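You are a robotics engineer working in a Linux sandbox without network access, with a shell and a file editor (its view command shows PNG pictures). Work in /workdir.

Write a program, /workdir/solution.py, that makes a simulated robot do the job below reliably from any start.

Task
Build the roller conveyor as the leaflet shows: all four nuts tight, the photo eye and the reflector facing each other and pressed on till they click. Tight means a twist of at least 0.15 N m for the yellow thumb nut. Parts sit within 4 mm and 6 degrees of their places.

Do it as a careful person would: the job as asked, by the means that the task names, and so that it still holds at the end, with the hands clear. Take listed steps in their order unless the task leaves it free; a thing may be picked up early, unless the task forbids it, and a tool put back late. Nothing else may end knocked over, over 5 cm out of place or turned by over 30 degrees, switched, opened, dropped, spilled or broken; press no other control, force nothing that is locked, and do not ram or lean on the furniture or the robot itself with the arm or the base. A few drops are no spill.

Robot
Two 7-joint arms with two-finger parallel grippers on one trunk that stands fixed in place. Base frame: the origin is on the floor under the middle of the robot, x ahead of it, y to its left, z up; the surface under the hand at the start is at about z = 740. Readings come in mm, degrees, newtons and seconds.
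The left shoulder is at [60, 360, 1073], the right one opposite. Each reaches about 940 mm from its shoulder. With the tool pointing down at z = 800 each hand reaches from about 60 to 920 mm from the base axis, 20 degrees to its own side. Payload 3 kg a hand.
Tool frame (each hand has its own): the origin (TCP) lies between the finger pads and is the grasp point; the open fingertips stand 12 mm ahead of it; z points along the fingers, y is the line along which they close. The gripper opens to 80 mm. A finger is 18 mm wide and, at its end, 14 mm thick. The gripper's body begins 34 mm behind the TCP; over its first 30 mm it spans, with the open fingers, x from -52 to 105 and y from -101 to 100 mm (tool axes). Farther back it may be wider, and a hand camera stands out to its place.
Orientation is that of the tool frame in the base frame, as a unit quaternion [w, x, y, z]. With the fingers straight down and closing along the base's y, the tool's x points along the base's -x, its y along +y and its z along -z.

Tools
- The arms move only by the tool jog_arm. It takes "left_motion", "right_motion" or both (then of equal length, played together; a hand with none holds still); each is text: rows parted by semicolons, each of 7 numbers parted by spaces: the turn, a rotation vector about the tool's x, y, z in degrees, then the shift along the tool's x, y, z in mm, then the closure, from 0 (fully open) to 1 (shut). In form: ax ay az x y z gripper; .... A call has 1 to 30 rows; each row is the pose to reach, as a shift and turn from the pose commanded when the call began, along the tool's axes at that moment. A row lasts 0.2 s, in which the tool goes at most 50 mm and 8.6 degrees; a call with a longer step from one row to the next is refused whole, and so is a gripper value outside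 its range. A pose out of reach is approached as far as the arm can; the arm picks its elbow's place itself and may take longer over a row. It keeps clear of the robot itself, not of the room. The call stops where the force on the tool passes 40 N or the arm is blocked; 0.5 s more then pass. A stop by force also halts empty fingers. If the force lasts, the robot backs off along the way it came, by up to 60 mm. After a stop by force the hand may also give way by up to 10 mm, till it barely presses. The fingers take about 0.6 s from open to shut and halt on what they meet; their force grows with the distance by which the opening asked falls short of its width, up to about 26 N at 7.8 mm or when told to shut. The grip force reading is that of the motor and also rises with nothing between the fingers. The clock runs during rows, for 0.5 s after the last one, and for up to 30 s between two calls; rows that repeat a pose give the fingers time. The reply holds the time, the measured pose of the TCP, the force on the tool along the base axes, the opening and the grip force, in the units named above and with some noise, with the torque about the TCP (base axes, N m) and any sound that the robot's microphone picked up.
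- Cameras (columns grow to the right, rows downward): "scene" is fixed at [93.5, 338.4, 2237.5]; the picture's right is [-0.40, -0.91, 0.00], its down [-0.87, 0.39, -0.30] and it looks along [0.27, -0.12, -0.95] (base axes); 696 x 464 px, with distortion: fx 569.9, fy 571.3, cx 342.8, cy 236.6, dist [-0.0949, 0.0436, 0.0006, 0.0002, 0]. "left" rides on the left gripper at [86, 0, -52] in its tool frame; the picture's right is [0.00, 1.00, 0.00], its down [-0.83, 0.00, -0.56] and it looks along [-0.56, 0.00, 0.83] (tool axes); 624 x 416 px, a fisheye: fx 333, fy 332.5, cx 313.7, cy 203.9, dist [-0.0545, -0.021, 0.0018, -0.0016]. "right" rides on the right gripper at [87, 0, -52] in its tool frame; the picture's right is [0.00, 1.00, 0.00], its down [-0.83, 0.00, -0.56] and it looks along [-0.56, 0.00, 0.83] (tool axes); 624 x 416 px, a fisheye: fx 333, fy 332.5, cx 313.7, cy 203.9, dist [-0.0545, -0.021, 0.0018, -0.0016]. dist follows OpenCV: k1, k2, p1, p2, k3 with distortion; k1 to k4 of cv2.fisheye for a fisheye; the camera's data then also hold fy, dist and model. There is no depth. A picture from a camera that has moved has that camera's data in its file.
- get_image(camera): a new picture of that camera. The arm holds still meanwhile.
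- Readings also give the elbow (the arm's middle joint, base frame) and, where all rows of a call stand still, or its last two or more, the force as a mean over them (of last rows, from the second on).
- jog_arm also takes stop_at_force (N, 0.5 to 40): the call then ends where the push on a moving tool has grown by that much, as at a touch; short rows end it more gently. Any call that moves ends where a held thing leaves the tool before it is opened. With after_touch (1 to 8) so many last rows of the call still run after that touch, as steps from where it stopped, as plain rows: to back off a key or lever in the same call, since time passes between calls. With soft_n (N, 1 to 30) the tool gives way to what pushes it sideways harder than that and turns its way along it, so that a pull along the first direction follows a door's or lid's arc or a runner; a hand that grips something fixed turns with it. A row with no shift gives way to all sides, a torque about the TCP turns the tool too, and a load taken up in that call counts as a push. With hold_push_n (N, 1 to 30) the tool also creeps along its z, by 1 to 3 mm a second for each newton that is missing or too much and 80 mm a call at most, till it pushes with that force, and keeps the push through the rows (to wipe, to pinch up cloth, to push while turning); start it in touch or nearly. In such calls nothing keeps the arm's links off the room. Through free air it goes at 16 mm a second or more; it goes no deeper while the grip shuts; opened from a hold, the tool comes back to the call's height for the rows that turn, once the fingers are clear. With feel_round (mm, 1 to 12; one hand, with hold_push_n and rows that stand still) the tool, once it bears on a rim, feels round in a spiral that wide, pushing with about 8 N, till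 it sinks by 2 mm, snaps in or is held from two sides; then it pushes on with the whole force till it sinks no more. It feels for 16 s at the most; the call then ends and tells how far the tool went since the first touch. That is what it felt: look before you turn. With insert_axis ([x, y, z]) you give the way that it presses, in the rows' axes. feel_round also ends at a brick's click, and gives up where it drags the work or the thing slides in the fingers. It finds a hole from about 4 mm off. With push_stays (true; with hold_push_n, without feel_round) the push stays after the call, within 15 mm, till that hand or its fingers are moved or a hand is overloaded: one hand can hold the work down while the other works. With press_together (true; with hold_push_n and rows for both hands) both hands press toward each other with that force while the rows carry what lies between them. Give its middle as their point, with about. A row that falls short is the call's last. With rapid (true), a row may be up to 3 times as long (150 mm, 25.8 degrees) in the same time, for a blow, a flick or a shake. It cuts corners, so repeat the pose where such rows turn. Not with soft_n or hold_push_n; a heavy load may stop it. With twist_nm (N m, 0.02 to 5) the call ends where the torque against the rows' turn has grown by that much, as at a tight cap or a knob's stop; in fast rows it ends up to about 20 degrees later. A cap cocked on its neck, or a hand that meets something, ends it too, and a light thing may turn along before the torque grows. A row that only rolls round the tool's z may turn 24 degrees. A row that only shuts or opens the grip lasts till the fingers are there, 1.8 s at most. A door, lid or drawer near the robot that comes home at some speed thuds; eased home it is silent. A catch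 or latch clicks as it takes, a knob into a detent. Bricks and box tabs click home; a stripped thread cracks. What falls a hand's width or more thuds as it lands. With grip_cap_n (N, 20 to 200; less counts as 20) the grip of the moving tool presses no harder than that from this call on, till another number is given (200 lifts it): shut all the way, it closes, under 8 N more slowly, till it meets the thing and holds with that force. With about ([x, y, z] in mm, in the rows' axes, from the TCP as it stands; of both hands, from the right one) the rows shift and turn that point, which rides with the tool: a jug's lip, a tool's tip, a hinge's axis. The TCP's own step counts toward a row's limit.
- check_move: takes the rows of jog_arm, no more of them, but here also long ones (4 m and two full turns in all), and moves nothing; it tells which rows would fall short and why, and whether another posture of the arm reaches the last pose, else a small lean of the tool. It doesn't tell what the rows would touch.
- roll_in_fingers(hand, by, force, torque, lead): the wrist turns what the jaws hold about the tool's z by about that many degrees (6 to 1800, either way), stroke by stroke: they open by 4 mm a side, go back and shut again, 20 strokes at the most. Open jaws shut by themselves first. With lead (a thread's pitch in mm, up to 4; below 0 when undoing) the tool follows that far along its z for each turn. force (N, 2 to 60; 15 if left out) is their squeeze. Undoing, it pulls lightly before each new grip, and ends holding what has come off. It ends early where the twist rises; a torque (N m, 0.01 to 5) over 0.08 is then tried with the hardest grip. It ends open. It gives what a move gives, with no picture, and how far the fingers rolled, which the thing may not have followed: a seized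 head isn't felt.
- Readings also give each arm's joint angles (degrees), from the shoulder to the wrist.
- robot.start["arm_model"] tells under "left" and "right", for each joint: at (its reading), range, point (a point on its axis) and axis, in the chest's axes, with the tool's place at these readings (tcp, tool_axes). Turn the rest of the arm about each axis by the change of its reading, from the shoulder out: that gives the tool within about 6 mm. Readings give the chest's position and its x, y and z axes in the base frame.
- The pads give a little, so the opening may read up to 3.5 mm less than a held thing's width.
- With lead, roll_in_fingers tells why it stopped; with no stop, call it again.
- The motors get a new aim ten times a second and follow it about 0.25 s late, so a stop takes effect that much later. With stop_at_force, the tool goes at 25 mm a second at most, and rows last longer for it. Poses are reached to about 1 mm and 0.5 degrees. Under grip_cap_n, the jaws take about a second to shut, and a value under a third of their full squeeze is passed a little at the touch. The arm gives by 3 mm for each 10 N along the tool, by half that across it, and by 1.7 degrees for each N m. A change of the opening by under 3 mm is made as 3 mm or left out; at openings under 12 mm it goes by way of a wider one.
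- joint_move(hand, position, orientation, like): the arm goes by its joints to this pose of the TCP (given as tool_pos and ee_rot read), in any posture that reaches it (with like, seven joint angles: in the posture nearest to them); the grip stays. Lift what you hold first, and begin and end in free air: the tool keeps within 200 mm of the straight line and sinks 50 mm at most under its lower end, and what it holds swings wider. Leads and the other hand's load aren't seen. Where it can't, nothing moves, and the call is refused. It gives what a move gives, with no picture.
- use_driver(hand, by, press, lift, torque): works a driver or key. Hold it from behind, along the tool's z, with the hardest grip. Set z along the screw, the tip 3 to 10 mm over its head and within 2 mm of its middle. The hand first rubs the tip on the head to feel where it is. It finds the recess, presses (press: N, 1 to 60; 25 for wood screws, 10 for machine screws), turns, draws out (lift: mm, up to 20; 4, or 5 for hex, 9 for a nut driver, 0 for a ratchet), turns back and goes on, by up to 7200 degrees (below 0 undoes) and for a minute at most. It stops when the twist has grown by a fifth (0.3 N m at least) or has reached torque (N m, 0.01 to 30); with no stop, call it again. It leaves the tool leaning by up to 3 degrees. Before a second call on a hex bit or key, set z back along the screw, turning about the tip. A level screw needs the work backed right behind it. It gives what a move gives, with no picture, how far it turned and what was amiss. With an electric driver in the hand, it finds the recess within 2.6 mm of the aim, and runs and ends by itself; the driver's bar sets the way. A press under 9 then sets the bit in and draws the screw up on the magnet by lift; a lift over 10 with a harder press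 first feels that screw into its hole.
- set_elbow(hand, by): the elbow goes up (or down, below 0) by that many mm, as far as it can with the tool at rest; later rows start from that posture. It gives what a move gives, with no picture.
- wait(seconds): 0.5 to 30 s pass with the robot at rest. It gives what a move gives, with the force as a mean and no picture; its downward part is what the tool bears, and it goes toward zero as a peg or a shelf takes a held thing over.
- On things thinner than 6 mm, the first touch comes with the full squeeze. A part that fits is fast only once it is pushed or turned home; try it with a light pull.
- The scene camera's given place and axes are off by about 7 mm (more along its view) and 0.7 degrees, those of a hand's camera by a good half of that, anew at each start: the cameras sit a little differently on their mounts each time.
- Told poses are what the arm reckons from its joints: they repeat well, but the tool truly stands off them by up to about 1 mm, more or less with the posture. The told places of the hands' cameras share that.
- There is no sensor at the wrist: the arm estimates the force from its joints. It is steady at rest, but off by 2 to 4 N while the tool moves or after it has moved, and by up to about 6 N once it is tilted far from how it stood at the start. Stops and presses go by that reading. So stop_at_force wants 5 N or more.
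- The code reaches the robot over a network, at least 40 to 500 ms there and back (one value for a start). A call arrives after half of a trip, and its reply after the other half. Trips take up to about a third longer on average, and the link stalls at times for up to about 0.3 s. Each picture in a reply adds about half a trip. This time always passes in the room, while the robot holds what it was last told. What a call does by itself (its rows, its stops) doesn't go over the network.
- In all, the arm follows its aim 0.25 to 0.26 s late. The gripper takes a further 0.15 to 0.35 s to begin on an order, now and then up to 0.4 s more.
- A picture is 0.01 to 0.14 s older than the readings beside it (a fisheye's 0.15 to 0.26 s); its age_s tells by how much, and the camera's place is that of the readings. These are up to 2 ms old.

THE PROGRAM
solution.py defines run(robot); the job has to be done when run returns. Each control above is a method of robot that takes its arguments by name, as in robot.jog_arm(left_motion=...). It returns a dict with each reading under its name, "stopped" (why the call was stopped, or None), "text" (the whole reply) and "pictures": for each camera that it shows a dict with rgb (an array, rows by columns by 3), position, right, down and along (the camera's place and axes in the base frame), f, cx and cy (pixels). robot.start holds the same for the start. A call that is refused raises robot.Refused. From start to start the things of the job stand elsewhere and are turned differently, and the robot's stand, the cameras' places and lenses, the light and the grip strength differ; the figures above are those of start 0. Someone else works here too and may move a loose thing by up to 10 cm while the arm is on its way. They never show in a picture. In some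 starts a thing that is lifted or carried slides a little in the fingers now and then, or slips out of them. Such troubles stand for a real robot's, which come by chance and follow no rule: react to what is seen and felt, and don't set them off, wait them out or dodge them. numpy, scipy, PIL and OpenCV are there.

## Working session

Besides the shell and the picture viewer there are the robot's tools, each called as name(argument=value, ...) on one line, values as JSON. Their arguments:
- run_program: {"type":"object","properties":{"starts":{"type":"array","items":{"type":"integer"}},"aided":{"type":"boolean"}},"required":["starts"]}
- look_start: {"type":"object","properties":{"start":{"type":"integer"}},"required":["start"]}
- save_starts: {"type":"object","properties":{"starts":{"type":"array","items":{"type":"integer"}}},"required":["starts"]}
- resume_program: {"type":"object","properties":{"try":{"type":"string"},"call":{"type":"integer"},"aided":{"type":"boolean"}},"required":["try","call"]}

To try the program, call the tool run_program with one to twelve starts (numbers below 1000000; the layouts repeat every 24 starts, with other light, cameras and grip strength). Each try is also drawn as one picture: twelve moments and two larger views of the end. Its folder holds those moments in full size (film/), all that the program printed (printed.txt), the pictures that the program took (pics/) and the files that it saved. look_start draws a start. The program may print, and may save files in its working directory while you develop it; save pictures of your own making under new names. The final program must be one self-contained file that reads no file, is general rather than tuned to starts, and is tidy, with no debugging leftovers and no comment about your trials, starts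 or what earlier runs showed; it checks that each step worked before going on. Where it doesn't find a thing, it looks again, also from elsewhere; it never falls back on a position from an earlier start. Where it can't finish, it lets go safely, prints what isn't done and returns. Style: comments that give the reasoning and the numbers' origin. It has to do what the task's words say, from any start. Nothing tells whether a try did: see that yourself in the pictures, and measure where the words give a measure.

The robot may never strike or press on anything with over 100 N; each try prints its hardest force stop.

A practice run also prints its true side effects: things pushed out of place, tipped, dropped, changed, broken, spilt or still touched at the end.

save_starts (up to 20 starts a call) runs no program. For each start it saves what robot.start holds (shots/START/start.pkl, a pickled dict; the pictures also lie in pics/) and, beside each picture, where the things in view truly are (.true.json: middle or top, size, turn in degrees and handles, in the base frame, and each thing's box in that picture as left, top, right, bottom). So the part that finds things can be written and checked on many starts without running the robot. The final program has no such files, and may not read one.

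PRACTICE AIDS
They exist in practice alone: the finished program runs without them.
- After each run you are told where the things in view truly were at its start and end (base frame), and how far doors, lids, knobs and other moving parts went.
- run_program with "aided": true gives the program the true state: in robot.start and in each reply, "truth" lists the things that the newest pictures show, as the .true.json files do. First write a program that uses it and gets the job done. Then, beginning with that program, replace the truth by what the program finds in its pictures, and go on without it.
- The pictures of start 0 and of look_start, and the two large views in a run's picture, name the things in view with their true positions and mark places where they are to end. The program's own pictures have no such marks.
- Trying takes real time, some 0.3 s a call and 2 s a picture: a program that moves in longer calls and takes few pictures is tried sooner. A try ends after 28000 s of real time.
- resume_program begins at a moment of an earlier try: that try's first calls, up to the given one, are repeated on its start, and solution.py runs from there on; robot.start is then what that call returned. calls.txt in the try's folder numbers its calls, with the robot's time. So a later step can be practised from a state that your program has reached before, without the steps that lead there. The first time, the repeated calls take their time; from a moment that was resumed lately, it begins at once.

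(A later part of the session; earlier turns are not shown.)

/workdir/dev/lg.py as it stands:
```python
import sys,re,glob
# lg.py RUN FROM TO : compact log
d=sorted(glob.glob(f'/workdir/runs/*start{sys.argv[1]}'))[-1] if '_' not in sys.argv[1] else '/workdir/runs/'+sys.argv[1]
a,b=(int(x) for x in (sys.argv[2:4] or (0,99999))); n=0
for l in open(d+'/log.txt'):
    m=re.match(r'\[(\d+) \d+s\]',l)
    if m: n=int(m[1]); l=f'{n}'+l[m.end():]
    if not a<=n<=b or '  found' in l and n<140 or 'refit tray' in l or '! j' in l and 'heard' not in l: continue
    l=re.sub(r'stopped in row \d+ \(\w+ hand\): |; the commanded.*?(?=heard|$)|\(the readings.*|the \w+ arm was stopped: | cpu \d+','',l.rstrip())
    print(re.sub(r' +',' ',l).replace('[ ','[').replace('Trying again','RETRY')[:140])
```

run_program(starts=[61,62,65,66,68,69,83,84,94,95], aided=false)

```text
start 61: the program ran to its end; ended at 2908 s after 1450 calls; force stops 0; side effects: none; picture: runs/040_start61/film.png
truly, at the start (base frame, mm): grey roller middle [785.0, 321.0, 751.0], turned 8.0 degrees; grey roller middle [816.0, -499.0, 751.0], turned 100.0 degrees; grey roller middle [687.0, 374.0, 759.0], turned 4.0 degrees; grey roller middle [437.0, 320.0, 751.0], turned 10.0 degrees; grey roller middle [828.0, -342.0, 751.0], turned -32.0 degrees; blue roller middle [527.0, 356.0, 751.0], turned 122.0 degrees; grey roller middle [573.0, -399.0, 751.0], turned -104.0 degrees; blue roller middle [533.0, -181.0, 751.0], turned -97.0 degrees; white guide rail middle [445.0, 13.0, 748.0], turned 99.0 degrees; white guide rail middle [538.0, 58.0, 748.0], turned 93.0 degrees; red end stop middle [518.0, -280.0, 764.0], turned 162.0 degrees; yellow thumb nut middle [555.0, 468.0,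 748.0], turned -67.0 degrees; yellow thumb nut middle [494.0, 243.0, 748.0], turned 143.0 degrees; yellow thumb nut middle [619.0, 411.0, 748.0], turned -38.0 degrees; yellow thumb nut middle [430.0, 221.0, 748.0], turned 17.0 degrees; black photo eye middle [591.0, -264.0, 752.0], turned -90.0 degrees
truly, at the end (base frame, mm): grey roller middle [666.0, -73.0, 802.0], turned 90.0 degrees; grey roller middle [666.0, 155.0, 802.0], turned -90.0 degrees; grey roller middle [666.0, 116.0, 802.0], turned 90.0 degrees; grey roller middle [665.0, 78.0, 802.0], turned 90.0 degrees; grey roller middle [666.0, 3.0, 802.0], turned -90.0 degrees; blue roller middle [666.0, -35.0, 802.0], turned 90.0 degrees; grey roller middle [666.0, 40.0, 802.0], turned -90.0 degrees; blue roller middle [666.0, -112.0, 802.0], turned -90.0 degrees; white guide rail middle [717.0, 22.0, 818.0], turned 90.0 degrees; white guide rail middle [613.0, 22.0, 818.0], turned 90.0 degrees; red end stop middle [518.0, -280.0, 764.0], turned 162.0 degrees; yellow thumb nut middle [613.0, 136.0, 834.0], turned 154.0 degrees; yellow thumb nut middle [717.0, 136.0, 834.0], turned 86.0 degrees; yellow thumb nut middle [500.0, 213.0, 748.0], turned 12.0 degrees; yellow thumb nut middle [717.0, -92.0, 834.0], turned -44.0 degrees; black photo eye middle [591.0, -264.0, 752.0], turned -90.0 degrees
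mounted 12 setbacks 12 [] |                      ^^^^^^^^^^^^^^^^^^^^^^^^^^^^^^^^^^^^^^^ | RuntimeError: call budget spent | [1452 2908s] end cpu 186

start 62: the program ran to its end; ended at 1808 s after 751 calls; force stops 0; side effects: none; picture: runs/040_start62/film.png
truly, at the start (base frame, mm): grey roller middle [645.0, 435.0, 759.0], turned -90.0 degrees; grey roller middle [577.0, -420.0, 751.0], turned -78.0 degrees; grey roller middle [705.0, 286.0, 753.0], turned 0.0 degrees; grey roller middle [493.0, 301.0, 751.0], turned -1.0 degrees; grey roller middle [564.0, -337.0, 756.0], turned -92.0 degrees; blue roller middle [645.0, 391.0, 759.0], turned -90.0 degrees; grey roller middle [397.0, -308.0, 751.0], turned -64.0 degrees; blue roller middle [765.0, -327.0, 751.0], turned 10.0 degrees; white guide rail middle [426.0, 73.0, 748.0], turned -92.0 degrees; white guide rail middle [488.0, 72.0, 748.0], turned -83.0 degrees; red end stop middle [515.0, -241.0, 764.0], turned 38.0 degrees; yellow thumb nut middle [483.0, 433.0, 748.0], turned 24.0 degrees; yellow thumb nut middle [376.0, 143.0, 748.0], turned 2.0 degrees; yellow thumb nut middle [445.0, 345.0, 748.0], turned -27.0 degrees; yellow thumb nut middle [697.0, 533.0, 748.0], turned 164.0 degrees; black photo eye middle [447.0, -148.0, 752.0], turned 100.0 degrees
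truly, at the end (base frame, mm): grey roller middle [616.0, 128.0, 802.0], turned -90.0 degrees; grey roller middle [614.0, 166.0, 802.0], turned 90.0 degrees; grey roller middle [615.0, 90.0, 802.0], turned 90.0 degrees; grey roller middle [616.0, 52.0, 802.0], turned 90.0 degrees; grey roller middle [615.0, -23.0, 802.0], turned -90.0 degrees; blue roller middle [615.0, -62.0, 802.0], turned -90.0 degrees; grey roller middle [614.0, 205.0, 802.0], turned 90.0 degrees; blue roller middle [615.0, 15.0, 802.0], turned -90.0 degrees; white guide rail middle [667.0, 72.0, 818.0], turned -90.0 degrees; white guide rail middle [563.0, 72.0, 818.0], turned -90.0 degrees; red end stop middle [616.0, -95.0, 811.0], turned -90.0 degrees; yellow thumb nut middle [563.0, 186.0, 834.0], turned -95.0 degrees; yellow thumb nut middle [667.0, -42.0, 834.0], turned -132.0 degrees; yellow thumb nut middle [563.0, -42.0, 834.0], turned -79.0 degrees; yellow thumb nut middle [667.0, 186.0, 834.0], turned 45.0 degrees; black photo eye middle [532.0, 15.0, 837.0], turned -89.0 degrees
mounted 17 setbacks 0 [] | The conveyor is built. | [751 1808s] end cpu 66

start 65: the program ran to its end; ended at 1879 s after 827 calls; force stops 0; side effects: none; picture: runs/040_start65/film.png
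truly, at the start (base frame, mm): grey roller middle [483.0, 443.0, 751.0], turned -35.0 degrees; grey roller middle [427.0, -374.0, 751.0], turned 66.0 degrees; grey roller middle [686.0, 476.0, 751.0], turned -96.0 degrees; grey roller middle [684.0, 213.0, 751.0], turned -64.0 degrees; grey roller middle [729.0, -344.0, 753.0], turned -91.0 degrees; blue roller middle [819.0, 367.0, 751.0], turned 2.0 degrees; grey roller middle [761.0, -172.0, 751.0], turned 179.0 degrees; blue roller middle [737.0, -439.0, 751.0], turned 158.0 degrees; white guide rail middle [425.0, 5.0, 748.0], turned -90.0 degrees; white guide rail middle [492.0, 153.0, 748.0], turned -88.0 degrees; red end stop middle [472.0, -232.0, 764.0], turned 165.0 degrees; yellow thumb nut middle [372.0, -148.0, 748.0], turned 132.0 degrees; yellow thumb nut middle [424.0, 215.0, 748.0], turned -87.0 degrees; yellow thumb nut middle [412.0, 357.0, 748.0], turned 173.0 degrees; yellow thumb nut middle [380.0, 159.0, 748.0], turned -63.0 degrees; black photo eye middle [638.0, -191.0, 752.0], turned 177.0 degrees
truly, at the end (base frame, mm): grey roller middle [615.0, 40.0, 802.0], turned -90.0 degrees; grey roller middle [615.0, 116.0, 802.0], turned 90.0 degrees; grey roller middle [615.0, 3.0, 802.0], turned -90.0 degrees; grey roller middle [615.0, 155.0, 802.0], turned -90.0 degrees; grey roller middle [615.0, -73.0, 802.0], turned -90.0 degrees; blue roller middle [615.0, -112.0, 802.0], turned 90.0 degrees; grey roller middle [615.0, 78.0, 802.0], turned 90.0 degrees; blue roller middle [615.0, -35.0, 802.0], turned 90.0 degrees; white guide rail middle [666.0, 21.0, 818.0], turned -90.0 degrees; white guide rail middle [563.0, 21.0, 818.0], turned -90.0 degrees; red end stop middle [616.0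, -146.0, 811.0], turned 90.0 degrees; yellow thumb nut middle [667.0, 136.0, 835.0], turned -8.0 degrees; yellow thumb nut middle [667.0, -92.0, 834.0], turned -132.0 degrees; yellow thumb nut middle [563.0, -92.0, 834.0], turned 123.0 degrees; yellow thumb nut middle [563.0, 136.0, 834.0], turned -121.0 degrees; black photo eye middle [532.0, -35.0, 837.0], turned -90.0 degrees
mounted 17 setbacks 0 [] | The conveyor is built. | [827 1879s] end cpu 69

start 66: the program ran to its end; ended at 631 s after 354 calls; force stops 0; side effects: none; picture: runs/040_start66/film.png
truly, at the start (base frame, mm): grey roller middle [748.0, 413.0, 751.0], turned -104.0 degrees; grey roller middle [785.0, -310.0, 758.0], turned 91.0 degrees; grey roller middle [808.0, 186.0, 753.0], turned 167.0 degrees; grey roller middle [530.0, 324.0, 751.0], turned 115.0 degrees; grey roller middle [532.0, -345.0, 751.0], turned -167.0 degrees; blue roller middle [745.0, 291.0, 759.0], turned -90.0 degrees; grey roller middle [873.0, -475.0, 751.0], turned 68.0 degrees; blue roller middle [716.0, -418.0, 751.0], turned -33.0 degrees; white guide rail middle [521.0, -75.0, 748.0], turned -92.0 degrees; white guide rail middle [575.0, -75.0, 748.0], turned 96.0 degrees; red end stop middle [633.0, -293.0, 764.0], turned -81.0 degrees; yellow thumb nut middle [584.0, 122.0, 748.0], turned -7.0 degrees; yellow thumb nut middle [611.0, 189.0, 748.0], turned 163.0 degrees; yellow thumb nut middle [505.0, 164.0, 748.0], turned -29.0 degrees; yellow thumb nut middle [474.0, -21.0, 748.0], turned -20.0 degrees; black photo eye middle [757.0, -556.0, 752.0], turned 102.0 degrees
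truly, at the end (base frame, mm): grey roller middle [716.0, -47.0, 802.0], turned -90.0 degrees; grey roller middle [785.0, -310.0, 758.0], turned 91.0 degrees; grey roller middle [866.0, 256.0, 751.0], turned -90.0 degrees; grey roller middle [764.0, 3.0, 764.0], turned 166.0 degrees; grey roller middle [715.0, -123.0, 802.0], turned 90.0 degrees; blue roller middle [715.0, -162.0, 802.0], turned 90.0 degrees; grey roller middle [873.0, -475.0, 751.0], turned 68.0 degrees; blue roller middle [716.0, -84.0, 802.0], turned -90.0 degrees; white guide rail middle [521.0, -75.0, 748.0], turned -92.0 degrees; white guide rail middle [575.0, -75.0, 748.0], turned 96.0 degrees; red end stop middle [633.0, -293.0, 764.0], turned -81.0 degrees; yellow thumb nut middle [584.0, 122.0, 748.0], turned -7.0 degrees; yellow thumb nut middle [611.0, 189.0, 748.0], turned 163.0 degrees; yellow thumb nut middle [505.0, 164.0, 748.0], turned -29.0 degrees; yellow thumb nut middle [474.0, -21.0, 748.0], turned -20.0 degrees; black photo eye middle [757.0, -556.0, 752.0], turned 102.0 degrees
mounted 4 setbacks 1 ['no grey roller can be reached'] | Not finished: no grey roller can be reached. Not mounted: 2 x guide rail, 1 x end stop, 1 x reflecto | [354 631s] end cpu 71

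start 68: the program ran to its end; ended at 2033 s after 1034 calls; force stops 0; side effects: roll eye on the floor; picture: runs/040_start68/film.png
truly, at the start (base frame, mm): grey roller middle [526.0, 429.0, 751.0], turned -86.0 degrees; grey roller middle [550.0, -524.0, 751.0], turned -102.0 degrees; grey roller middle [584.0, 244.0, 759.0], turned -91.0 degrees; grey roller middle [780.0, 326.0, 751.0], turned 45.0 degrees; grey roller middle [597.0, -273.0, 759.0], turned -86.0 degrees; blue roller middle [435.0, 172.0, 751.0], turned -168.0 degrees; grey roller middle [804.0, -270.0, 751.0], turned -9.0 degrees; blue roller middle [472.0, -413.0, 751.0], turned 1.0 degrees; white guide rail middle [320.0, 7.0, 748.0], turned -92.0 degrees; white guide rail middle [395.0, -114.0, 748.0], turned -88.0 degrees; red end stop middle [480.0, -267.0, 764.0], turned 28.0 degrees; yellow thumb nut middle [364.0, 195.0, 748.0], turned -8.0 degrees; yellow thumb nut middle [628.0, 433.0, 748.0], turned -83.0 degrees; yellow thumb nut middle [354.0, 293.0, 748.0], turned -78.0 degrees; yellow thumb nut middle [434.0, 287.0, 748.0], turned -66.0 degrees; black photo eye middle [352.0, -461.0, 752.0], turned 76.0 degrees
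truly, at the end (base frame, mm): grey roller middle [566.0, -10.0, 802.0], turned -90.0 degrees; grey roller middle [566.0, 66.0, 802.0], turned -90.0 degrees; grey roller middle [566.0, 28.0, 802.0], turned -90.0 degrees; grey roller middle [566.0, -124.0, 802.0], turned 90.0 degrees; grey roller middle [565.0, 104.0, 802.0], turned -90.0 degrees; blue roller middle [564.0, -85.0, 802.0], turned 90.0 degrees; grey roller middle [565.0, -48.0, 802.0], turned -90.0 degrees; blue roller middle [564.0, -161.0, 802.0], turned -90.0 degrees; white guide rail middle [617.0, -27.0, 818.0], turned -90.0 degrees; white guide rail middle [513.0, -28.0, 818.0], turned -90.0 degrees; red end stop middle [565.0, -196.0, 811.0], turned -90.0 degrees; yellow thumb nut middle [617.0, 86.0, 834.0], turned -63.0 degrees; yellow thumb nut middle [617.0, -142.0, 834.0], turned 149.0 degrees; yellow thumb nut middle [513.0, -142.0, 834.0], turned 150.0 degrees; yellow thumb nut middle [513.0, 86.0, 834.0], turned -140.0 degrees; orange reflector middle [650.0, -85.0, 837.0], turned -90.0 degrees
mounted 16 setbacks 1 ['no photo eye is to be seen'] | Not finished: no photo eye is to be seen. Not mounted: 1 x photo eye | [1034 2033s] end cpu 104

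start 69: the program ran to its end; ended at 671 s after 436 calls; force stops 0; side effects: none; picture: runs/040_start69/film.png
truly, at the start (base frame, mm): grey roller middle [510.0, 422.0, 751.0], turned -137.0 degrees; grey roller middle [439.0, -189.0, 751.0], turned 4.0 degrees; grey roller middle [635.0, 154.0, 751.0], turned -101.0 degrees; grey roller middle [655.0, 251.0, 759.0], turned -12.0 degrees; grey roller middle [380.0, -357.0, 751.0], turned -1.0 degrees; blue roller middle [505.0, 185.0, 751.0], turned 141.0 degrees; grey roller middle [760.0, -499.0, 751.0], turned -117.0 degrees; blue roller middle [618.0, -242.0, 751.0], turned 95.0 degrees; white guide rail middle [387.0, -77.0, 748.0], turned 89.0 degrees; white guide rail middle [488.0, -41.0, 748.0], turned -92.0 degrees; red end stop middle [494.0, -332.0, 764.0], turned -101.0 degrees; yellow thumb nut middle [857.0, 152.0, 748.0], turned 20.0 degrees; yellow thumb nut middle [381.0, 146.0, 748.0], turned -72.0 degrees; yellow thumb nut middle [411.0, 213.0, 748.0], turned 169.0 degrees; yellow thumb nut middle [646.0, 399.0, 748.0], turned -133.0 degrees; black photo eye middle [452.0, -409.0, 752.0], turned -5.0 degrees
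truly, at the end (base frame, mm): grey roller middle [616.0, -48.0, 802.0], turned -90.0 degrees; grey roller middle [616.0, -124.0, 802.0], turned -90.0 degrees; grey roller middle [635.0, 154.0, 751.0], turned -101.0 degrees; grey roller middle [639.0, 114.0, 768.0], turned 162.0 degrees; grey roller middle [616.0, 28.0, 802.0], turned -90.0 degrees; blue roller middle [615.0, -85.0, 802.0], turned -90.0 degrees; grey roller middle [616.0, -10.0, 802.0], turned -90.0 degrees; blue roller middle [615.0, -162.0, 802.0], turned -90.0 degrees; white guide rail middle [387.0, -77.0, 748.0], turned 89.0 degrees; white guide rail middle [439.0, -37.0, 748.0], turned -95.0 degrees; red end stop middle [494.0, -332.0, 764.0], turned -101.0 degrees; yellow thumb nut middle [857.0, 152.0, 748.0], turned 20.0 degrees; yellow thumb nut middle [381.0, 146.0, 748.0], turned -72.0 degrees; yellow thumb nut middle [411.0, 213.0, 748.0], turned 169.0 degrees; yellow thumb nut middle [646.0, 399.0, 748.0], turned -133.0 degrees; black photo eye middle [452.0, -409.0, 752.0], turned -5.0 degrees
mounted 6 setbacks 3 ['no grey roller can be reached'] | Not finished: no grey roller can be reached. Not mounted: 2 x guide rail, 1 x end stop, 1 x reflecto | [436 671s] end cpu 97

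start 83: the program ran to its end; ended at 1838 s after 797 calls; force stops 0; side effects: none; picture: runs/040_start83/film.png
truly, at the start (base frame, mm): grey roller middle [712.0, 518.0, 751.0], turned 93.0 degrees; grey roller middle [777.0, -441.0, 751.0], turned -23.0 degrees; grey roller middle [702.0, 358.0, 759.0], turned -94.0 degrees; grey roller middle [518.0, 429.0, 751.0], turned -89.0 degrees; grey roller middle [555.0, -20.0, 751.0], turned 1.0 degrees; blue roller middle [705.0, 402.0, 759.0], turned -94.0 degrees; grey roller middle [695.0, -325.0, 759.0], turned -90.0 degrees; blue roller middle [497.0, -204.0, 751.0], turned -9.0 degrees; white guide rail middle [494.0, 46.0, 748.0], turned -93.0 degrees; white guide rail middle [592.0, 249.0, 748.0], turned -178.0 degrees; red end stop middle [428.0, -75.0, 764.0], turned 173.0 degrees; yellow thumb nut middle [436.0, 68.0, 748.0], turned 146.0 degrees; yellow thumb nut middle [434.0, 121.0, 748.0], turned 103.0 degrees; yellow thumb nut middle [412.0, 230.0, 748.0], turned 30.0 degrees; yellow thumb nut middle [530.0, 317.0, 748.0], turned 0.0 degrees; black photo eye middle [633.0, -419.0, 752.0], turned 125.0 degrees
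truly, at the end (base frame, mm): grey roller middle [666.0, 53.0, 802.0], turned 90.0 degrees; grey roller middle [666.0, 166.0, 802.0], turned 90.0 degrees; grey roller middle [665.0, 90.0, 802.0], turned -90.0 degrees; grey roller middle [666.0, -24.0, 802.0], turned -90.0 degrees; grey roller middle [665.0, 206.0, 802.0], turned 90.0 degrees; blue roller middle [666.0, -62.0, 802.0], turned -90.0 degrees; grey roller middle [666.0, 130.0, 802.0], turned -90.0 degrees; blue roller middle [665.0, 15.0, 802.0], turned -90.0 degrees; white guide rail middle [613.0, 72.0, 818.0], turned -90.0 degrees; white guide rail middle [718.0, 72.0, 818.0], turned 90.0 degrees; red end stop middle [665.0, -96.0, 811.0], turned 90.0 degrees; yellow thumb nut middle [717.0, 186.0, 834.0], turned 84.0 degrees; yellow thumb nut middle [717.0, -42.0, 834.0], turned 46.0 degrees; yellow thumb nut middle [613.0, 186.0, 834.0], turned -72.0 degrees; yellow thumb nut middle [613.0, -42.0, 834.0], turned -62.0 degrees; black photo eye middle [582.0, 15.0, 837.0], turned -90.0 degrees
mounted 17 setbacks 3 [] | The conveyor is built. | [797 1838s] end cpu 80

start 84: the program ran to its end; ended at 2063 s after 933 calls; force stops 0; side effects: none; picture: runs/040_start84/film.png
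truly, at the start (base frame, mm): grey roller middle [447.0, 442.0, 751.0], turned 175.0 degrees; grey roller middle [468.0, -468.0, 751.0], turned 112.0 degrees; grey roller middle [394.0, 248.0, 751.0], turned -46.0 degrees; grey roller middle [442.0, 14.0, 751.0], turned 0.0 degrees; grey roller middle [753.0, -320.0, 756.0], turned 78.0 degrees; blue roller middle [673.0, 437.0, 751.0], turned 18.0 degrees; grey roller middle [747.0, -490.0, 751.0], turned 84.0 degrees; blue roller middle [705.0, -378.0, 759.0], turned 86.0 degrees; white guide rail middle [378.0, -43.0, 748.0], turned -86.0 degrees; white guide rail middle [424.0, -31.0, 748.0], turned -89.0 degrees; red end stop middle [430.0, -347.0, 764.0], turned 29.0 degrees; yellow thumb nut middle [374.0, 142.0, 748.0], turned -175.0 degrees; yellow thumb nut middle [313.0, 195.0, 748.0], turned -75.0 degrees; yellow thumb nut middle [321.0, -60.0, 748.0], turned 168.0 degrees; yellow thumb nut middle [336.0, 353.0, 748.0], turned -146.0 degrees; black photo eye middle [427.0, -246.0, 752.0], turned -136.0 degrees
truly, at the end (base frame, mm): grey roller middle [565.0, -9.0, 802.0], turned -90.0 degrees; grey roller middle [566.0, 66.0, 802.0], turned 90.0 degrees; grey roller middle [566.0, 28.0, 802.0], turned -90.0 degrees; grey roller middle [566.0, 105.0, 802.0], turned 90.0 degrees; grey roller middle [566.0, -123.0, 802.0], turned 90.0 degrees; blue roller middle [566.0, -84.0, 802.0], turned 90.0 degrees; grey roller middle [566.0, -47.0, 802.0], turned 90.0 degrees; blue roller middle [565.0, -162.0, 802.0], turned 90.0 degrees; white guide rail middle [617.0, -28.0, 818.0], turned -90.0 degrees; white guide rail middle [513.0, -29.0, 818.0], turned -90.0 degrees; red end stop middle [566.0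, -196.0, 811.0], turned -90.0 degrees; yellow thumb nut middle [617.0, 86.0, 834.0], turned 138.0 degrees; yellow thumb nut middle [513.0, 86.0, 834.0], turned -130.0 degrees; yellow thumb nut middle [617.0, -142.0, 834.0], turned 135.0 degrees; yellow thumb nut middle [513.0, -142.0, 834.0], turned 158.0 degrees; black photo eye middle [482.0, -85.0, 837.0], turned -90.0 degrees
mounted 17 setbacks 1 [] | The conveyor is built. | [933 2063s] end cpu 110

start 94: the program ran to its end; ended at 2024 s after 823 calls; force stops 0; side effects: none; picture: runs/040_start94/film.png
truly, at the start (base frame, mm): grey roller middle [512.0, 377.0, 751.0], turned 171.0 degrees; grey roller middle [694.0, -458.0, 751.0], turned 72.0 degrees; grey roller middle [500.0, 66.0, 751.0], turned -177.0 degrees; grey roller middle [669.0, 234.0, 759.0], turned -102.0 degrees; grey roller middle [603.0, -289.0, 751.0], turned 24.0 degrees; blue roller middle [787.0, 450.0, 751.0], turned -76.0 degrees; grey roller middle [740.0, -365.0, 759.0], turned -85.0 degrees; blue roller middle [818.0, -289.0, 751.0], turned 80.0 degrees; white guide rail middle [423.0, -16.0, 748.0], turned -92.0 degrees; white guide rail middle [462.0, 111.0, 748.0], turned -91.0 degrees; red end stop middle [487.0, -248.0, 764.0], turned 117.0 degrees; yellow thumb nut middle [528.0, 256.0, 748.0], turned -30.0 degrees; yellow thumb nut middle [401.0, 272.0, 748.0], turned 137.0 degrees; yellow thumb nut middle [506.0, -80.0, 748.0], turned -178.0 degrees; yellow thumb nut middle [393.0, 164.0, 748.0], turned 57.0 degrees; black photo eye middle [369.0, -126.0, 752.0], turned 79.0 degrees
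truly, at the end (base frame, mm): grey roller middle [615.0, 41.0, 802.0], turned -90.0 degrees; grey roller middle [616.0, 2.0, 802.0], turned 90.0 degrees; grey roller middle [616.0, 155.0, 802.0], turned -90.0 degrees; grey roller middle [616.0, 116.0, 802.0], turned 90.0 degrees; grey roller middle [616.0, -72.0, 802.0], turned -90.0 degrees; blue roller middle [615.0, -34.0, 802.0], turned -90.0 degrees; grey roller middle [616.0, 78.0, 802.0], turned -90.0 degrees; blue roller middle [615.0, -112.0, 802.0], turned 90.0 degrees; white guide rail middle [667.0, 21.0, 818.0], turned -90.0 degrees; white guide rail middle [564.0, 22.0, 818.0], turned 90.0 degrees; red end stop middle [616.0, -146.0, 811.0], turned 90.0 degrees; yellow thumb nut middle [667.0, -92.0, 834.0], turned -88.0 degrees; yellow thumb nut middle [563.0, 136.0, 834.0], turned 81.0 degrees; yellow thumb nut middle [563.0, -92.0, 834.0], turned -129.0 degrees; yellow thumb nut middle [667.0, 136.0, 834.0], turned 4.0 degrees; black photo eye middle [532.0, -35.0, 837.0], turned -89.0 degrees
mounted 17 setbacks 1 [] | The conveyor is built. | [823 2024s] end cpu 73

start 95: the program ran to its end; ended at 1753 s after 804 calls; force stops 0; side effects: none; picture: runs/040_start95/film.png
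truly, at the start (base frame, mm): grey roller middle [641.0, 365.0, 759.0], turned -122.0 degrees; grey roller middle [624.0, -237.0, 759.0], turned -67.0 degrees; grey roller middle [594.0, 343.0, 759.0], turned -124.0 degrees; grey roller middle [569.0, 306.0, 759.0], turned -124.0 degrees; grey roller middle [474.0, -167.0, 751.0], turned 132.0 degrees; blue roller middle [704.0, 519.0, 751.0], turned -97.0 degrees; grey roller middle [513.0, -430.0, 751.0], turned 160.0 degrees; blue roller middle [669.0, -414.0, 751.0], turned -43.0 degrees; white guide rail middle [386.0, 172.0, 748.0], turned -90.0 degrees; white guide rail middle [436.0, 44.0, 748.0], turned -97.0 degrees; red end stop middle [356.0, -174.0, 764.0], turned -155.0 degrees; yellow thumb nut middle [377.0, -33.0, 748.0], turned -72.0 degrees; yellow thumb nut middle [431.0, 287.0, 748.0], turned -95.0 degrees; yellow thumb nut middle [334.0, 298.0, 748.0], turned -67.0 degrees; yellow thumb nut middle [450.0, 440.0, 748.0], turned 42.0 degrees; black photo eye middle [393.0, -291.0, 752.0], turned -41.0 degrees
truly, at the end (base frame, mm): grey roller middle [566.0, 128.0, 802.0], turned -90.0 degrees; grey roller middle [566.0, 90.0, 802.0], turned -90.0 degrees; grey roller middle [566.0, 166.0, 802.0], turned -90.0 degrees; grey roller middle [566.0, 205.0, 802.0], turned -90.0 degrees; grey roller middle [566.0, 52.0, 802.0], turned 90.0 degrees; blue roller middle [566.0, -61.0, 802.0], turned -90.0 degrees; grey roller middle [566.0, -23.0, 802.0], turned 90.0 degrees; blue roller middle [566.0, 15.0, 802.0], turned -90.0 degrees; white guide rail middle [617.0, 72.0, 818.0], turned -90.0 degrees; white guide rail middle [512.0, 72.0, 818.0], turned -90.0 degrees; red end stop middle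 [565.0, -96.0, 811.0], turned -90.0 degrees; yellow thumb nut middle [617.0, 186.0, 834.0], turned -112.0 degrees; yellow thumb nut middle [617.0, -42.0, 834.0], turned -143.0 degrees; yellow thumb nut middle [513.0, -42.0, 834.0], turned -117.0 degrees; yellow thumb nut middle [513.0, 186.0, 834.0], turned -69.0 degrees; black photo eye middle [482.0, 15.0, 837.0], turned -90.0 degrees
mounted 17 setbacks 1 [] | The conveyor is built. | [804 1753s] end cpu 77
```

```bash
cd /workdir; for r in 66 69 68; do echo == $r; python dev/lg.py 040_start$r | grep -B4 -A12 "RETRY" | grep -v "missing\|refit" | cut -c1-130 | head -42; done; grep -h facing runs/040_*/log.txt | cut -c1-80
```

```text
== 66
219 load [1.3 0.7 1.6] [0. 0.6 0.3]
221 insert True [-0.3 0.1 -0.5] F [1. 0.8 3.6]
226 seat grey roller [-0.1 0. -0.2] [0. 0.5 0.3] 0.82
226 PICK left grey roller (530,324,751) -> (715,-10,802) lean 0 cost 0.5
RETRY: stopped (left hand): the held thing left the tool
292 rejected grey roller (766,85,756) 0.52
== 69
47 calib right [0.3 -0.4 -2.3 0. 0. -0. ] [-0.1 0.2 -1.3] [614.4 -45.5 751.3]
56 bench [72. 3. -11.3] [346. 597. 0.]
110 PICK right blue roller (505,184,751) -> (614,-86,802) lean 15 cost 0.5
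RETRY: the held thing left the tool
139 PICK left blue roller (546,257,751) -> (614,-86,802) lean 0 cost 1.1
161 load [0.8 -0. 0.8] [-0. -0.1 0.1]
166 insert True [-0.5 -0.2 -0.8] F [0. -0.8 2.4]
171 seat blue roller [0.4 -0.5 -1. ] [0. 0. 0.] 0.92
171 PUSH right blue roller (618,-242,751) [-102.5 -10. 0. ] lean 10 cost 3.2
188 PICK right blue roller (517,-250,751) -> (614,-162,802) lean 8 cost 1.1
206 load [0.7 -0.3 0.6] [0. -0.1 -0.1]
214 insert True [-0.1 -0.1 -0.3] F [0.3 0.2 1.1] stop
--
237 load [0.4 -0.1 0.4] [-0. -0.1 0.1]
239 insert True [-0. 0.3 -0.7] F [-1. -0.6 2.5]
244 seat grey roller [0.3 1. 0.4] [0. 1. 0.] 0.78
244 PICK right grey roller (760,-499,751) -> (614,-124,802) lean 0 cost 0.5
RETRY: the held thing left the tool
269 found grey roller (757,-505,751) 153 up [0. 0. 1.] 0.87
269 PICK right grey roller (440,-189,751) -> (614,-124,802) lean 0 cost 0.6
287 load [-0. -0.3 0.2] [0. 0.1 -0. ]
289 insert True [0.3 0.1 -0.2] F [1.9 0.8 1.2] stop
294 seat grey roller [0.6 -0. 0.2] [0. 0.8 -0. ] 0.86
294 PICK right grey roller (757,-505,751) -> (614,-10,802) lean 0 cost 1.5
310 load [0.5 -0.1 0.2] [0. -0.1 0.1]
319 insert True [0.1 -0. -0.5] F [0.9 -0.2 0.9] stop
324 seat grey roller [-0.2 -0.1 -0.1] [0. 0.7 -0.1] 0.81
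324 PICK right grey roller (380,-357,751) -> (615,28,802) lean 0 cost 1.9
346 load [0.3 -0.3 0.1] [0. -0.1 0. ]
351 insert True [0.3 -0.2 -0.3] F [-1. -0.2 4.2]
356 seat grey roller [0.4 -0.3 0.4] [0. 0.7 -0. ] 0.79
356 PICK left grey roller (655,251,759) -> (615,66,802) lean 8 cost 2.6
RETRY: stopped (left hand): the held thing left the tool
416 found grey roller (638,114,767) 79 up [0.1 0. 1. ] 0.85 checked
416 PUSH right guide rail (488,-42,748) [-52.9 2.6 0. ] lean 14 cost 2.2
433 GIVEN UP no grey roller can be reached
Not finished: no grey roller can be reached. Not mounted: 2 x guide rail, 1 x end stop, 1 x reflector, 4 x thumb nut, 2 x grey rol
436 end
== 68
692 facing reflector 1.03 ['0.50', '0.52']
700 facing photo eye 0.69 ['0.69', '0.00']
700 PICK right photo eye (350,-460,752) -> (480,-85,837) lean 45 cost 6.2
716 ! joint_move stopped (right hand): the held thing left the toolheard: thud
RETRY: stopped (right hand): the held thing left the tool
717 ! joint_move heard: thud
[631 1641s]   facing reflector 1.15 ['0.46', '0.69']
[664 1688s]   facing reflector 1.34 ['0.65', '0.68']
[704 1743s]   facing reflector 0.96 ['0.50', '0.46']
[711 1754s]   facing photo eye 1.19 ['0.69', '0.50']
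[750 1806s]   facing photo eye 1.33 ['0.68', '0.65']
[671 1630s]   facing reflector 1.35 ['0.65', '0.69']
[708 1686s]   facing reflector 1.34 ['0.65', '0.69']
[745 1746s]   facing reflector 0.97 ['0.50', '0.47']
[753 1761s]   facing photo eye 0.71 ['0.06', '0.66']
[788 1815s]   facing photo eye 1.34 ['0.66', '0.68']
[826 1877s]   facing photo eye 1.34 ['0.69', '0.65']
[622 1486s]   facing reflector -1.20 ['-0.51', '-0.69']
[657 1534s]   facing reflector 1.19 ['0.51', '0.68']
[692 1584s]   facing reflector 1.03 ['0.50', '0.52']
[700 1595s]   facing photo eye 0.69 ['0.69', '0.00']
[713 1708s]   facing reflector 1.14 ['0.49', '0.65']
[749 1764s]   facing reflector 0.97 ['0.51', '0.46']
[756 1776s]   facing photo eye 1.25 ['0.66', '0.60']
[796 1835s]   facing photo eye 1.33 ['0.68', '0.65']
[722 1739s]   facing reflector 1.17 ['0.66', '0.52']
[745 1776s]   facing reflector 1.20 ['0.51', '0.69']
[780 1837s]   facing reflector 1.31 ['0.66', '0.65']
[816 1888s]   facing reflector 1.20 ['0.68', '0.52']
[852 1940s]   facing reflector 1.02 ['0.50', '0.52']
[860 1956s]   facing photo eye 1.37 ['0.68', '0.69']
[895 2010s]   facing photo eye 1.31 ['0.66', '0.65']
[932 2061s]   facing photo eye 1.33 ['0.68', '0.65']
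[727 1861s]   facing reflector 1.02 ['0.69', '0.34']
[770 1932s]   facing reflector 0.96 ['0.50', '0.46']
[780 1951s]   facing photo eye 1.34 ['0.69', '0.65']
[822 2021s]   facing photo eye 1.33 ['0.68', '0.65']
[659 1540s]   facing reflector 1.09 ['0.64', '0.45']
[685 1581s]   facing reflector 1.14 ['0.69', '0.44']
[720 1632s]   facing reflector 1.34 ['0.66', '0.68']
[755 1681s]   facing reflector 0.97 ['0.50', '0.47']
[763 1692s]   facing photo eye 1.07 ['0.39', '0.69']
[803 1750s]   facing photo eye 1.34 ['0.69', '0.65']
```

```bash
cd /workdir; python dev/lg.py 040_start61 | grep -v "missing\|refit" | awk '/thumb nut/{f=1} f' | cut -c1-130 | head -90
```

```text
462 PICK left thumb nut (494,244,748) -> (716,136,834) lean 0 cost 0.0
478 load [0.5 0.3 0.3] [0. -0. -0.]
485 insert True [-0.7 0.7 5.6] F [-4.6 3.8 0.1]
498 twist 0.26
498 tight (717,136,842)
503 seat thumb nut [1.1 -1.3 0.3] [0.2 0.5 0. ] 0.94
503 PICK right thumb nut (430,222,748) -> (717,-92,834) lean 0 cost 0.0
522 load [0.6 -0.1 0.5] [0. -0. 0.]
527 insert True [0.9 -0.5 6. ] F [0.9 -0.7 4.1]
530 ! roll_in_fingers the twist at the wrist rose to the torque asked for
540 twist 0.31
540 tight (716,-92,842)
545 seat thumb nut [-1.2 -0.1 0.1] [0.2 -0.3 -0. ] 0.95
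545 PICK left thumb nut (554,467,748) -> (612,136,834) lean 0 cost 0.0
563 load [0.2 0.3 0.1] [0. 0. -0.]
568 insert True [0.2 0.2 5.5] F [-0.6 2.3 3. ]
571 ! roll_in_fingers the twist at the wrist rose to the torque asked for
581 twist 0.14
582 ! roll_in_fingers the twist at the wrist rose to the torque asked for
592 twist 0.11
593 ! roll_in_fingers the twist at the wrist rose to the torque asked for
603 twist 0.11
604 ! roll_in_fingers the twist at the wrist rose to the torque asked for
614 twist 0.15
615 ! roll_in_fingers the twist at the wrist rose to the torque asked for
625 twist 0.08
626 ! roll_in_fingers the twist at the wrist rose to the torque asked for
636 twist 0.09
RETRY: the nut has come off its stud or does not get tight
663 rejected thumb nut (383,-57,748) 0.00
675 rejected thumb nut (386,-55,748) 0.00
714 PICK left thumb nut (618,410,748) -> (612,136,834) lean 0 cost 0.0
731 load [0.4 0.2 0.3] [0. 0. -0.]
734 insert False [0.1 0.3 15.2] F [1.3 1.2 0.4] stop
738 load [0.1 0.1 -0.1] [0. 0. -0.]
747 insert False [0.1 0.2 14.9] F [0.2 1.9 0.5] stop
751 load [0.1 0. -0.2] [0. 0.1 -0. ]
RETRY: the force on the tool changed by as much as was asked
752 put down at (484,4,748)
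758 load [-0.1 0. -0. ] [0. -0. -0.]
776 found thumb nut (484,2,748) 0 up [0. 0. 1.] 0.97
776 PICK right thumb nut (484,2,748) -> (612,136,834) lean 0 cost 1.0
793 load [0.8 -0.1 0.4] [-0. 0. 0.]
795 insert False [0.3 0.1 15.4] F [-1.1 0. 2.2] stop
799 load [0.3 -0. -0.2] [-0. 0.1 0. ]
801 insert False [0.3 0.2 15.6] F [-2.5 1.1 3.3] stop
805 load [0.2 -0. -0.1] [-0. 0.1 0. ]
807 insert False [-0.1 -0. 16.2] F [-1.9 -0.1 1.4] stop
811 load [0.1 -0. -0.1] [-0. 0.1 0. ]
815 insert False [0.2 0.2 15.9] F [-0.9 1.4 2.5] stop
819 load [0.1 -0. -0. ] [-0. 0. 0.]
822 insert False [0. 0.2 16.3] F [-1.7 -0.5 1.4] stop
826 load [0. -0. -0.] [-0. 0.1 0. ]
RETRY: the right arm does not get to its pose
833 put down at (484,4,748)
840 load [0. -0. -0.] [-0. 0.1 0. ]
858 found thumb nut (484,7,748) 0 up [0. 0. 1.] 0.94
858 PICK right thumb nut (484,7,748) -> (612,136,834) lean 0 cost 2.0
874 load [1. -0.1 0.7] [-0. -0. -0.]
RETRY: the right arm does not get to its pose
880 put down at (484,79,748)
887 load [0.3 -0. -0.3] [-0. 0.1 -0. ]
905 found thumb nut (484,81,748) 0 up [0. 0. 1.] 0.95
905 PICK left thumb nut (484,81,748) -> (612,136,834) lean 0 cost 3.0
922 load [0.5 0.2 0.5] [0. -0.1 -0. ]
931 insert False [0.4 -0.3 15.2] F [0.2 1.3 1.8] stop
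935 load [0.1 0.1 -0.2] [0. 0. -0.]
940 insert False [-0.1 0.2 14.9] F [1. 1.8 0.1] stop
944 load [0.1 0. -0.1] [0. 0. 0.]
953 insert False [0.6 -0. 15.1] F [0.7 0.8 0.6] stop
957 load [0.1 0. -0.1] [0. 0.1 0. ]
RETRY: the force on the tool changed by as much as was asked
958 put down at (485,-56,748)
964 load [-0.1 -0. -0.1] [0. 0. -0.]
982 found thumb nut (484,-56,748) 0 up [0. 0. 1.] 0.94
982 found thumb nut (676,233,748) 0 up [0. 0. 1.] 0.80
982 PICK right thumb nut (484,-56,748) -> (612,136,834) lean 0 cost 4.7
999 load [0.6 -0.1 0.2] [-0. 0. -0.]
1001 insert False [0.2 0.4 15.9] F [-0.8 2.2 1.3] stop
1005 load [0.2 -0. -0.2] [-0. 0.2 0. ]
RETRY: the force on the tool changed by as much as was asked
1006 put down at (484,79,748)
1012 load [0.1 0. -0.2] [-0. 0.1 0. ]
1030 found thumb nut (484,81,748) 0 up [0. 0. 1.] 0.96
1030 PICK left thumb nut (484,81,748) -> (612,136,834) lean 0 cost 5.0
1047 load [0.4 0.3 0.3] [0. -0. -0.]
1056 insert False [-0.4 0.5 14.7] F [1.3 1.8 -1.2] stop
1060 load [0.2 0.1 -0.2] [0. 0. -0.]
1067 insert False [0.5 0.2 15. ] F [0.5 1.2 -0.3] stop
1071 load [0.1 0. -0.2] [0. 0.1 -0. ]
```

```bash
cd /workdir; ls; ls src dev; wc -l src/*.py; ls -d tries/* 2>/dev/null | tail -15
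```

```text
dev
pics
runs
shots
solution.py
src
src_bak_0045
src_bak_1400
src_bak_1730
src_bak_1930
src_bak_2145
src_bak_2230
start0
view
dev:
__pycache__
aims.py
base.py
build.py
c1.py
c2.py
cal0.pkl
calib.pkl
calib.py
calls.py
cam.py
d1.py
e.py
e1.py
e2.py
e_drop.py
f1.py
g1.py
g2.py
g3.py
g4.py
g5.py
g6.py
g7.py
g8.py
lg.py
lib.py
m1.py
m2.py
m3.py
m4.py
m5.py
mkw.py
mont.py
mv.py
p1.py
p2.py
plates.pkl
q.py
q2.py
reg.py
s1.py
s2.py
s3.py
shades.pkl
slips.py
state0.pkl
stress.py
stress2.py
stress3.py
sub.py
survey_prog.py
t1.py
t10.py
t11.py
t12.py
t13.py
t14.py
t15.py
t2.py
t3.py
t4.py
t5.py
t6.py
t7.py
t8.py
t9.py
tk.py
top.py
trace.py
truth.py
v1.py
views0.pkl
views1.pkl
w1.pkl
w1.py
w2.pkl
w2.py
worlds.pkl
x1.py
x2.py

src:
00_about.py
10_geometry.py
15_sizes.py
20_camera.py
25_solids.py
30_kin.py
35_arm.py
40_plate.py
45_shapes.py
50_parts.py
55_search.py
60_planner.py
65_pilot.py
70_lookout.py
80_builder.py
    16 src/00_about.py
    86 src/10_geometry.py
    13 src/15_sizes.py
   105 src/20_camera.py
   107 src/25_solids.py
    74 src/30_kin.py
   157 src/35_arm.py
   143 src/40_plate.py
   198 src/45_shapes.py
   136 src/50_parts.py
   222 src/55_search.py
   395 src/60_planner.py
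    65 src/65_pilot.py
   273 src/70_lookout.py
   317 src/80_builder.py
  2307 total
```

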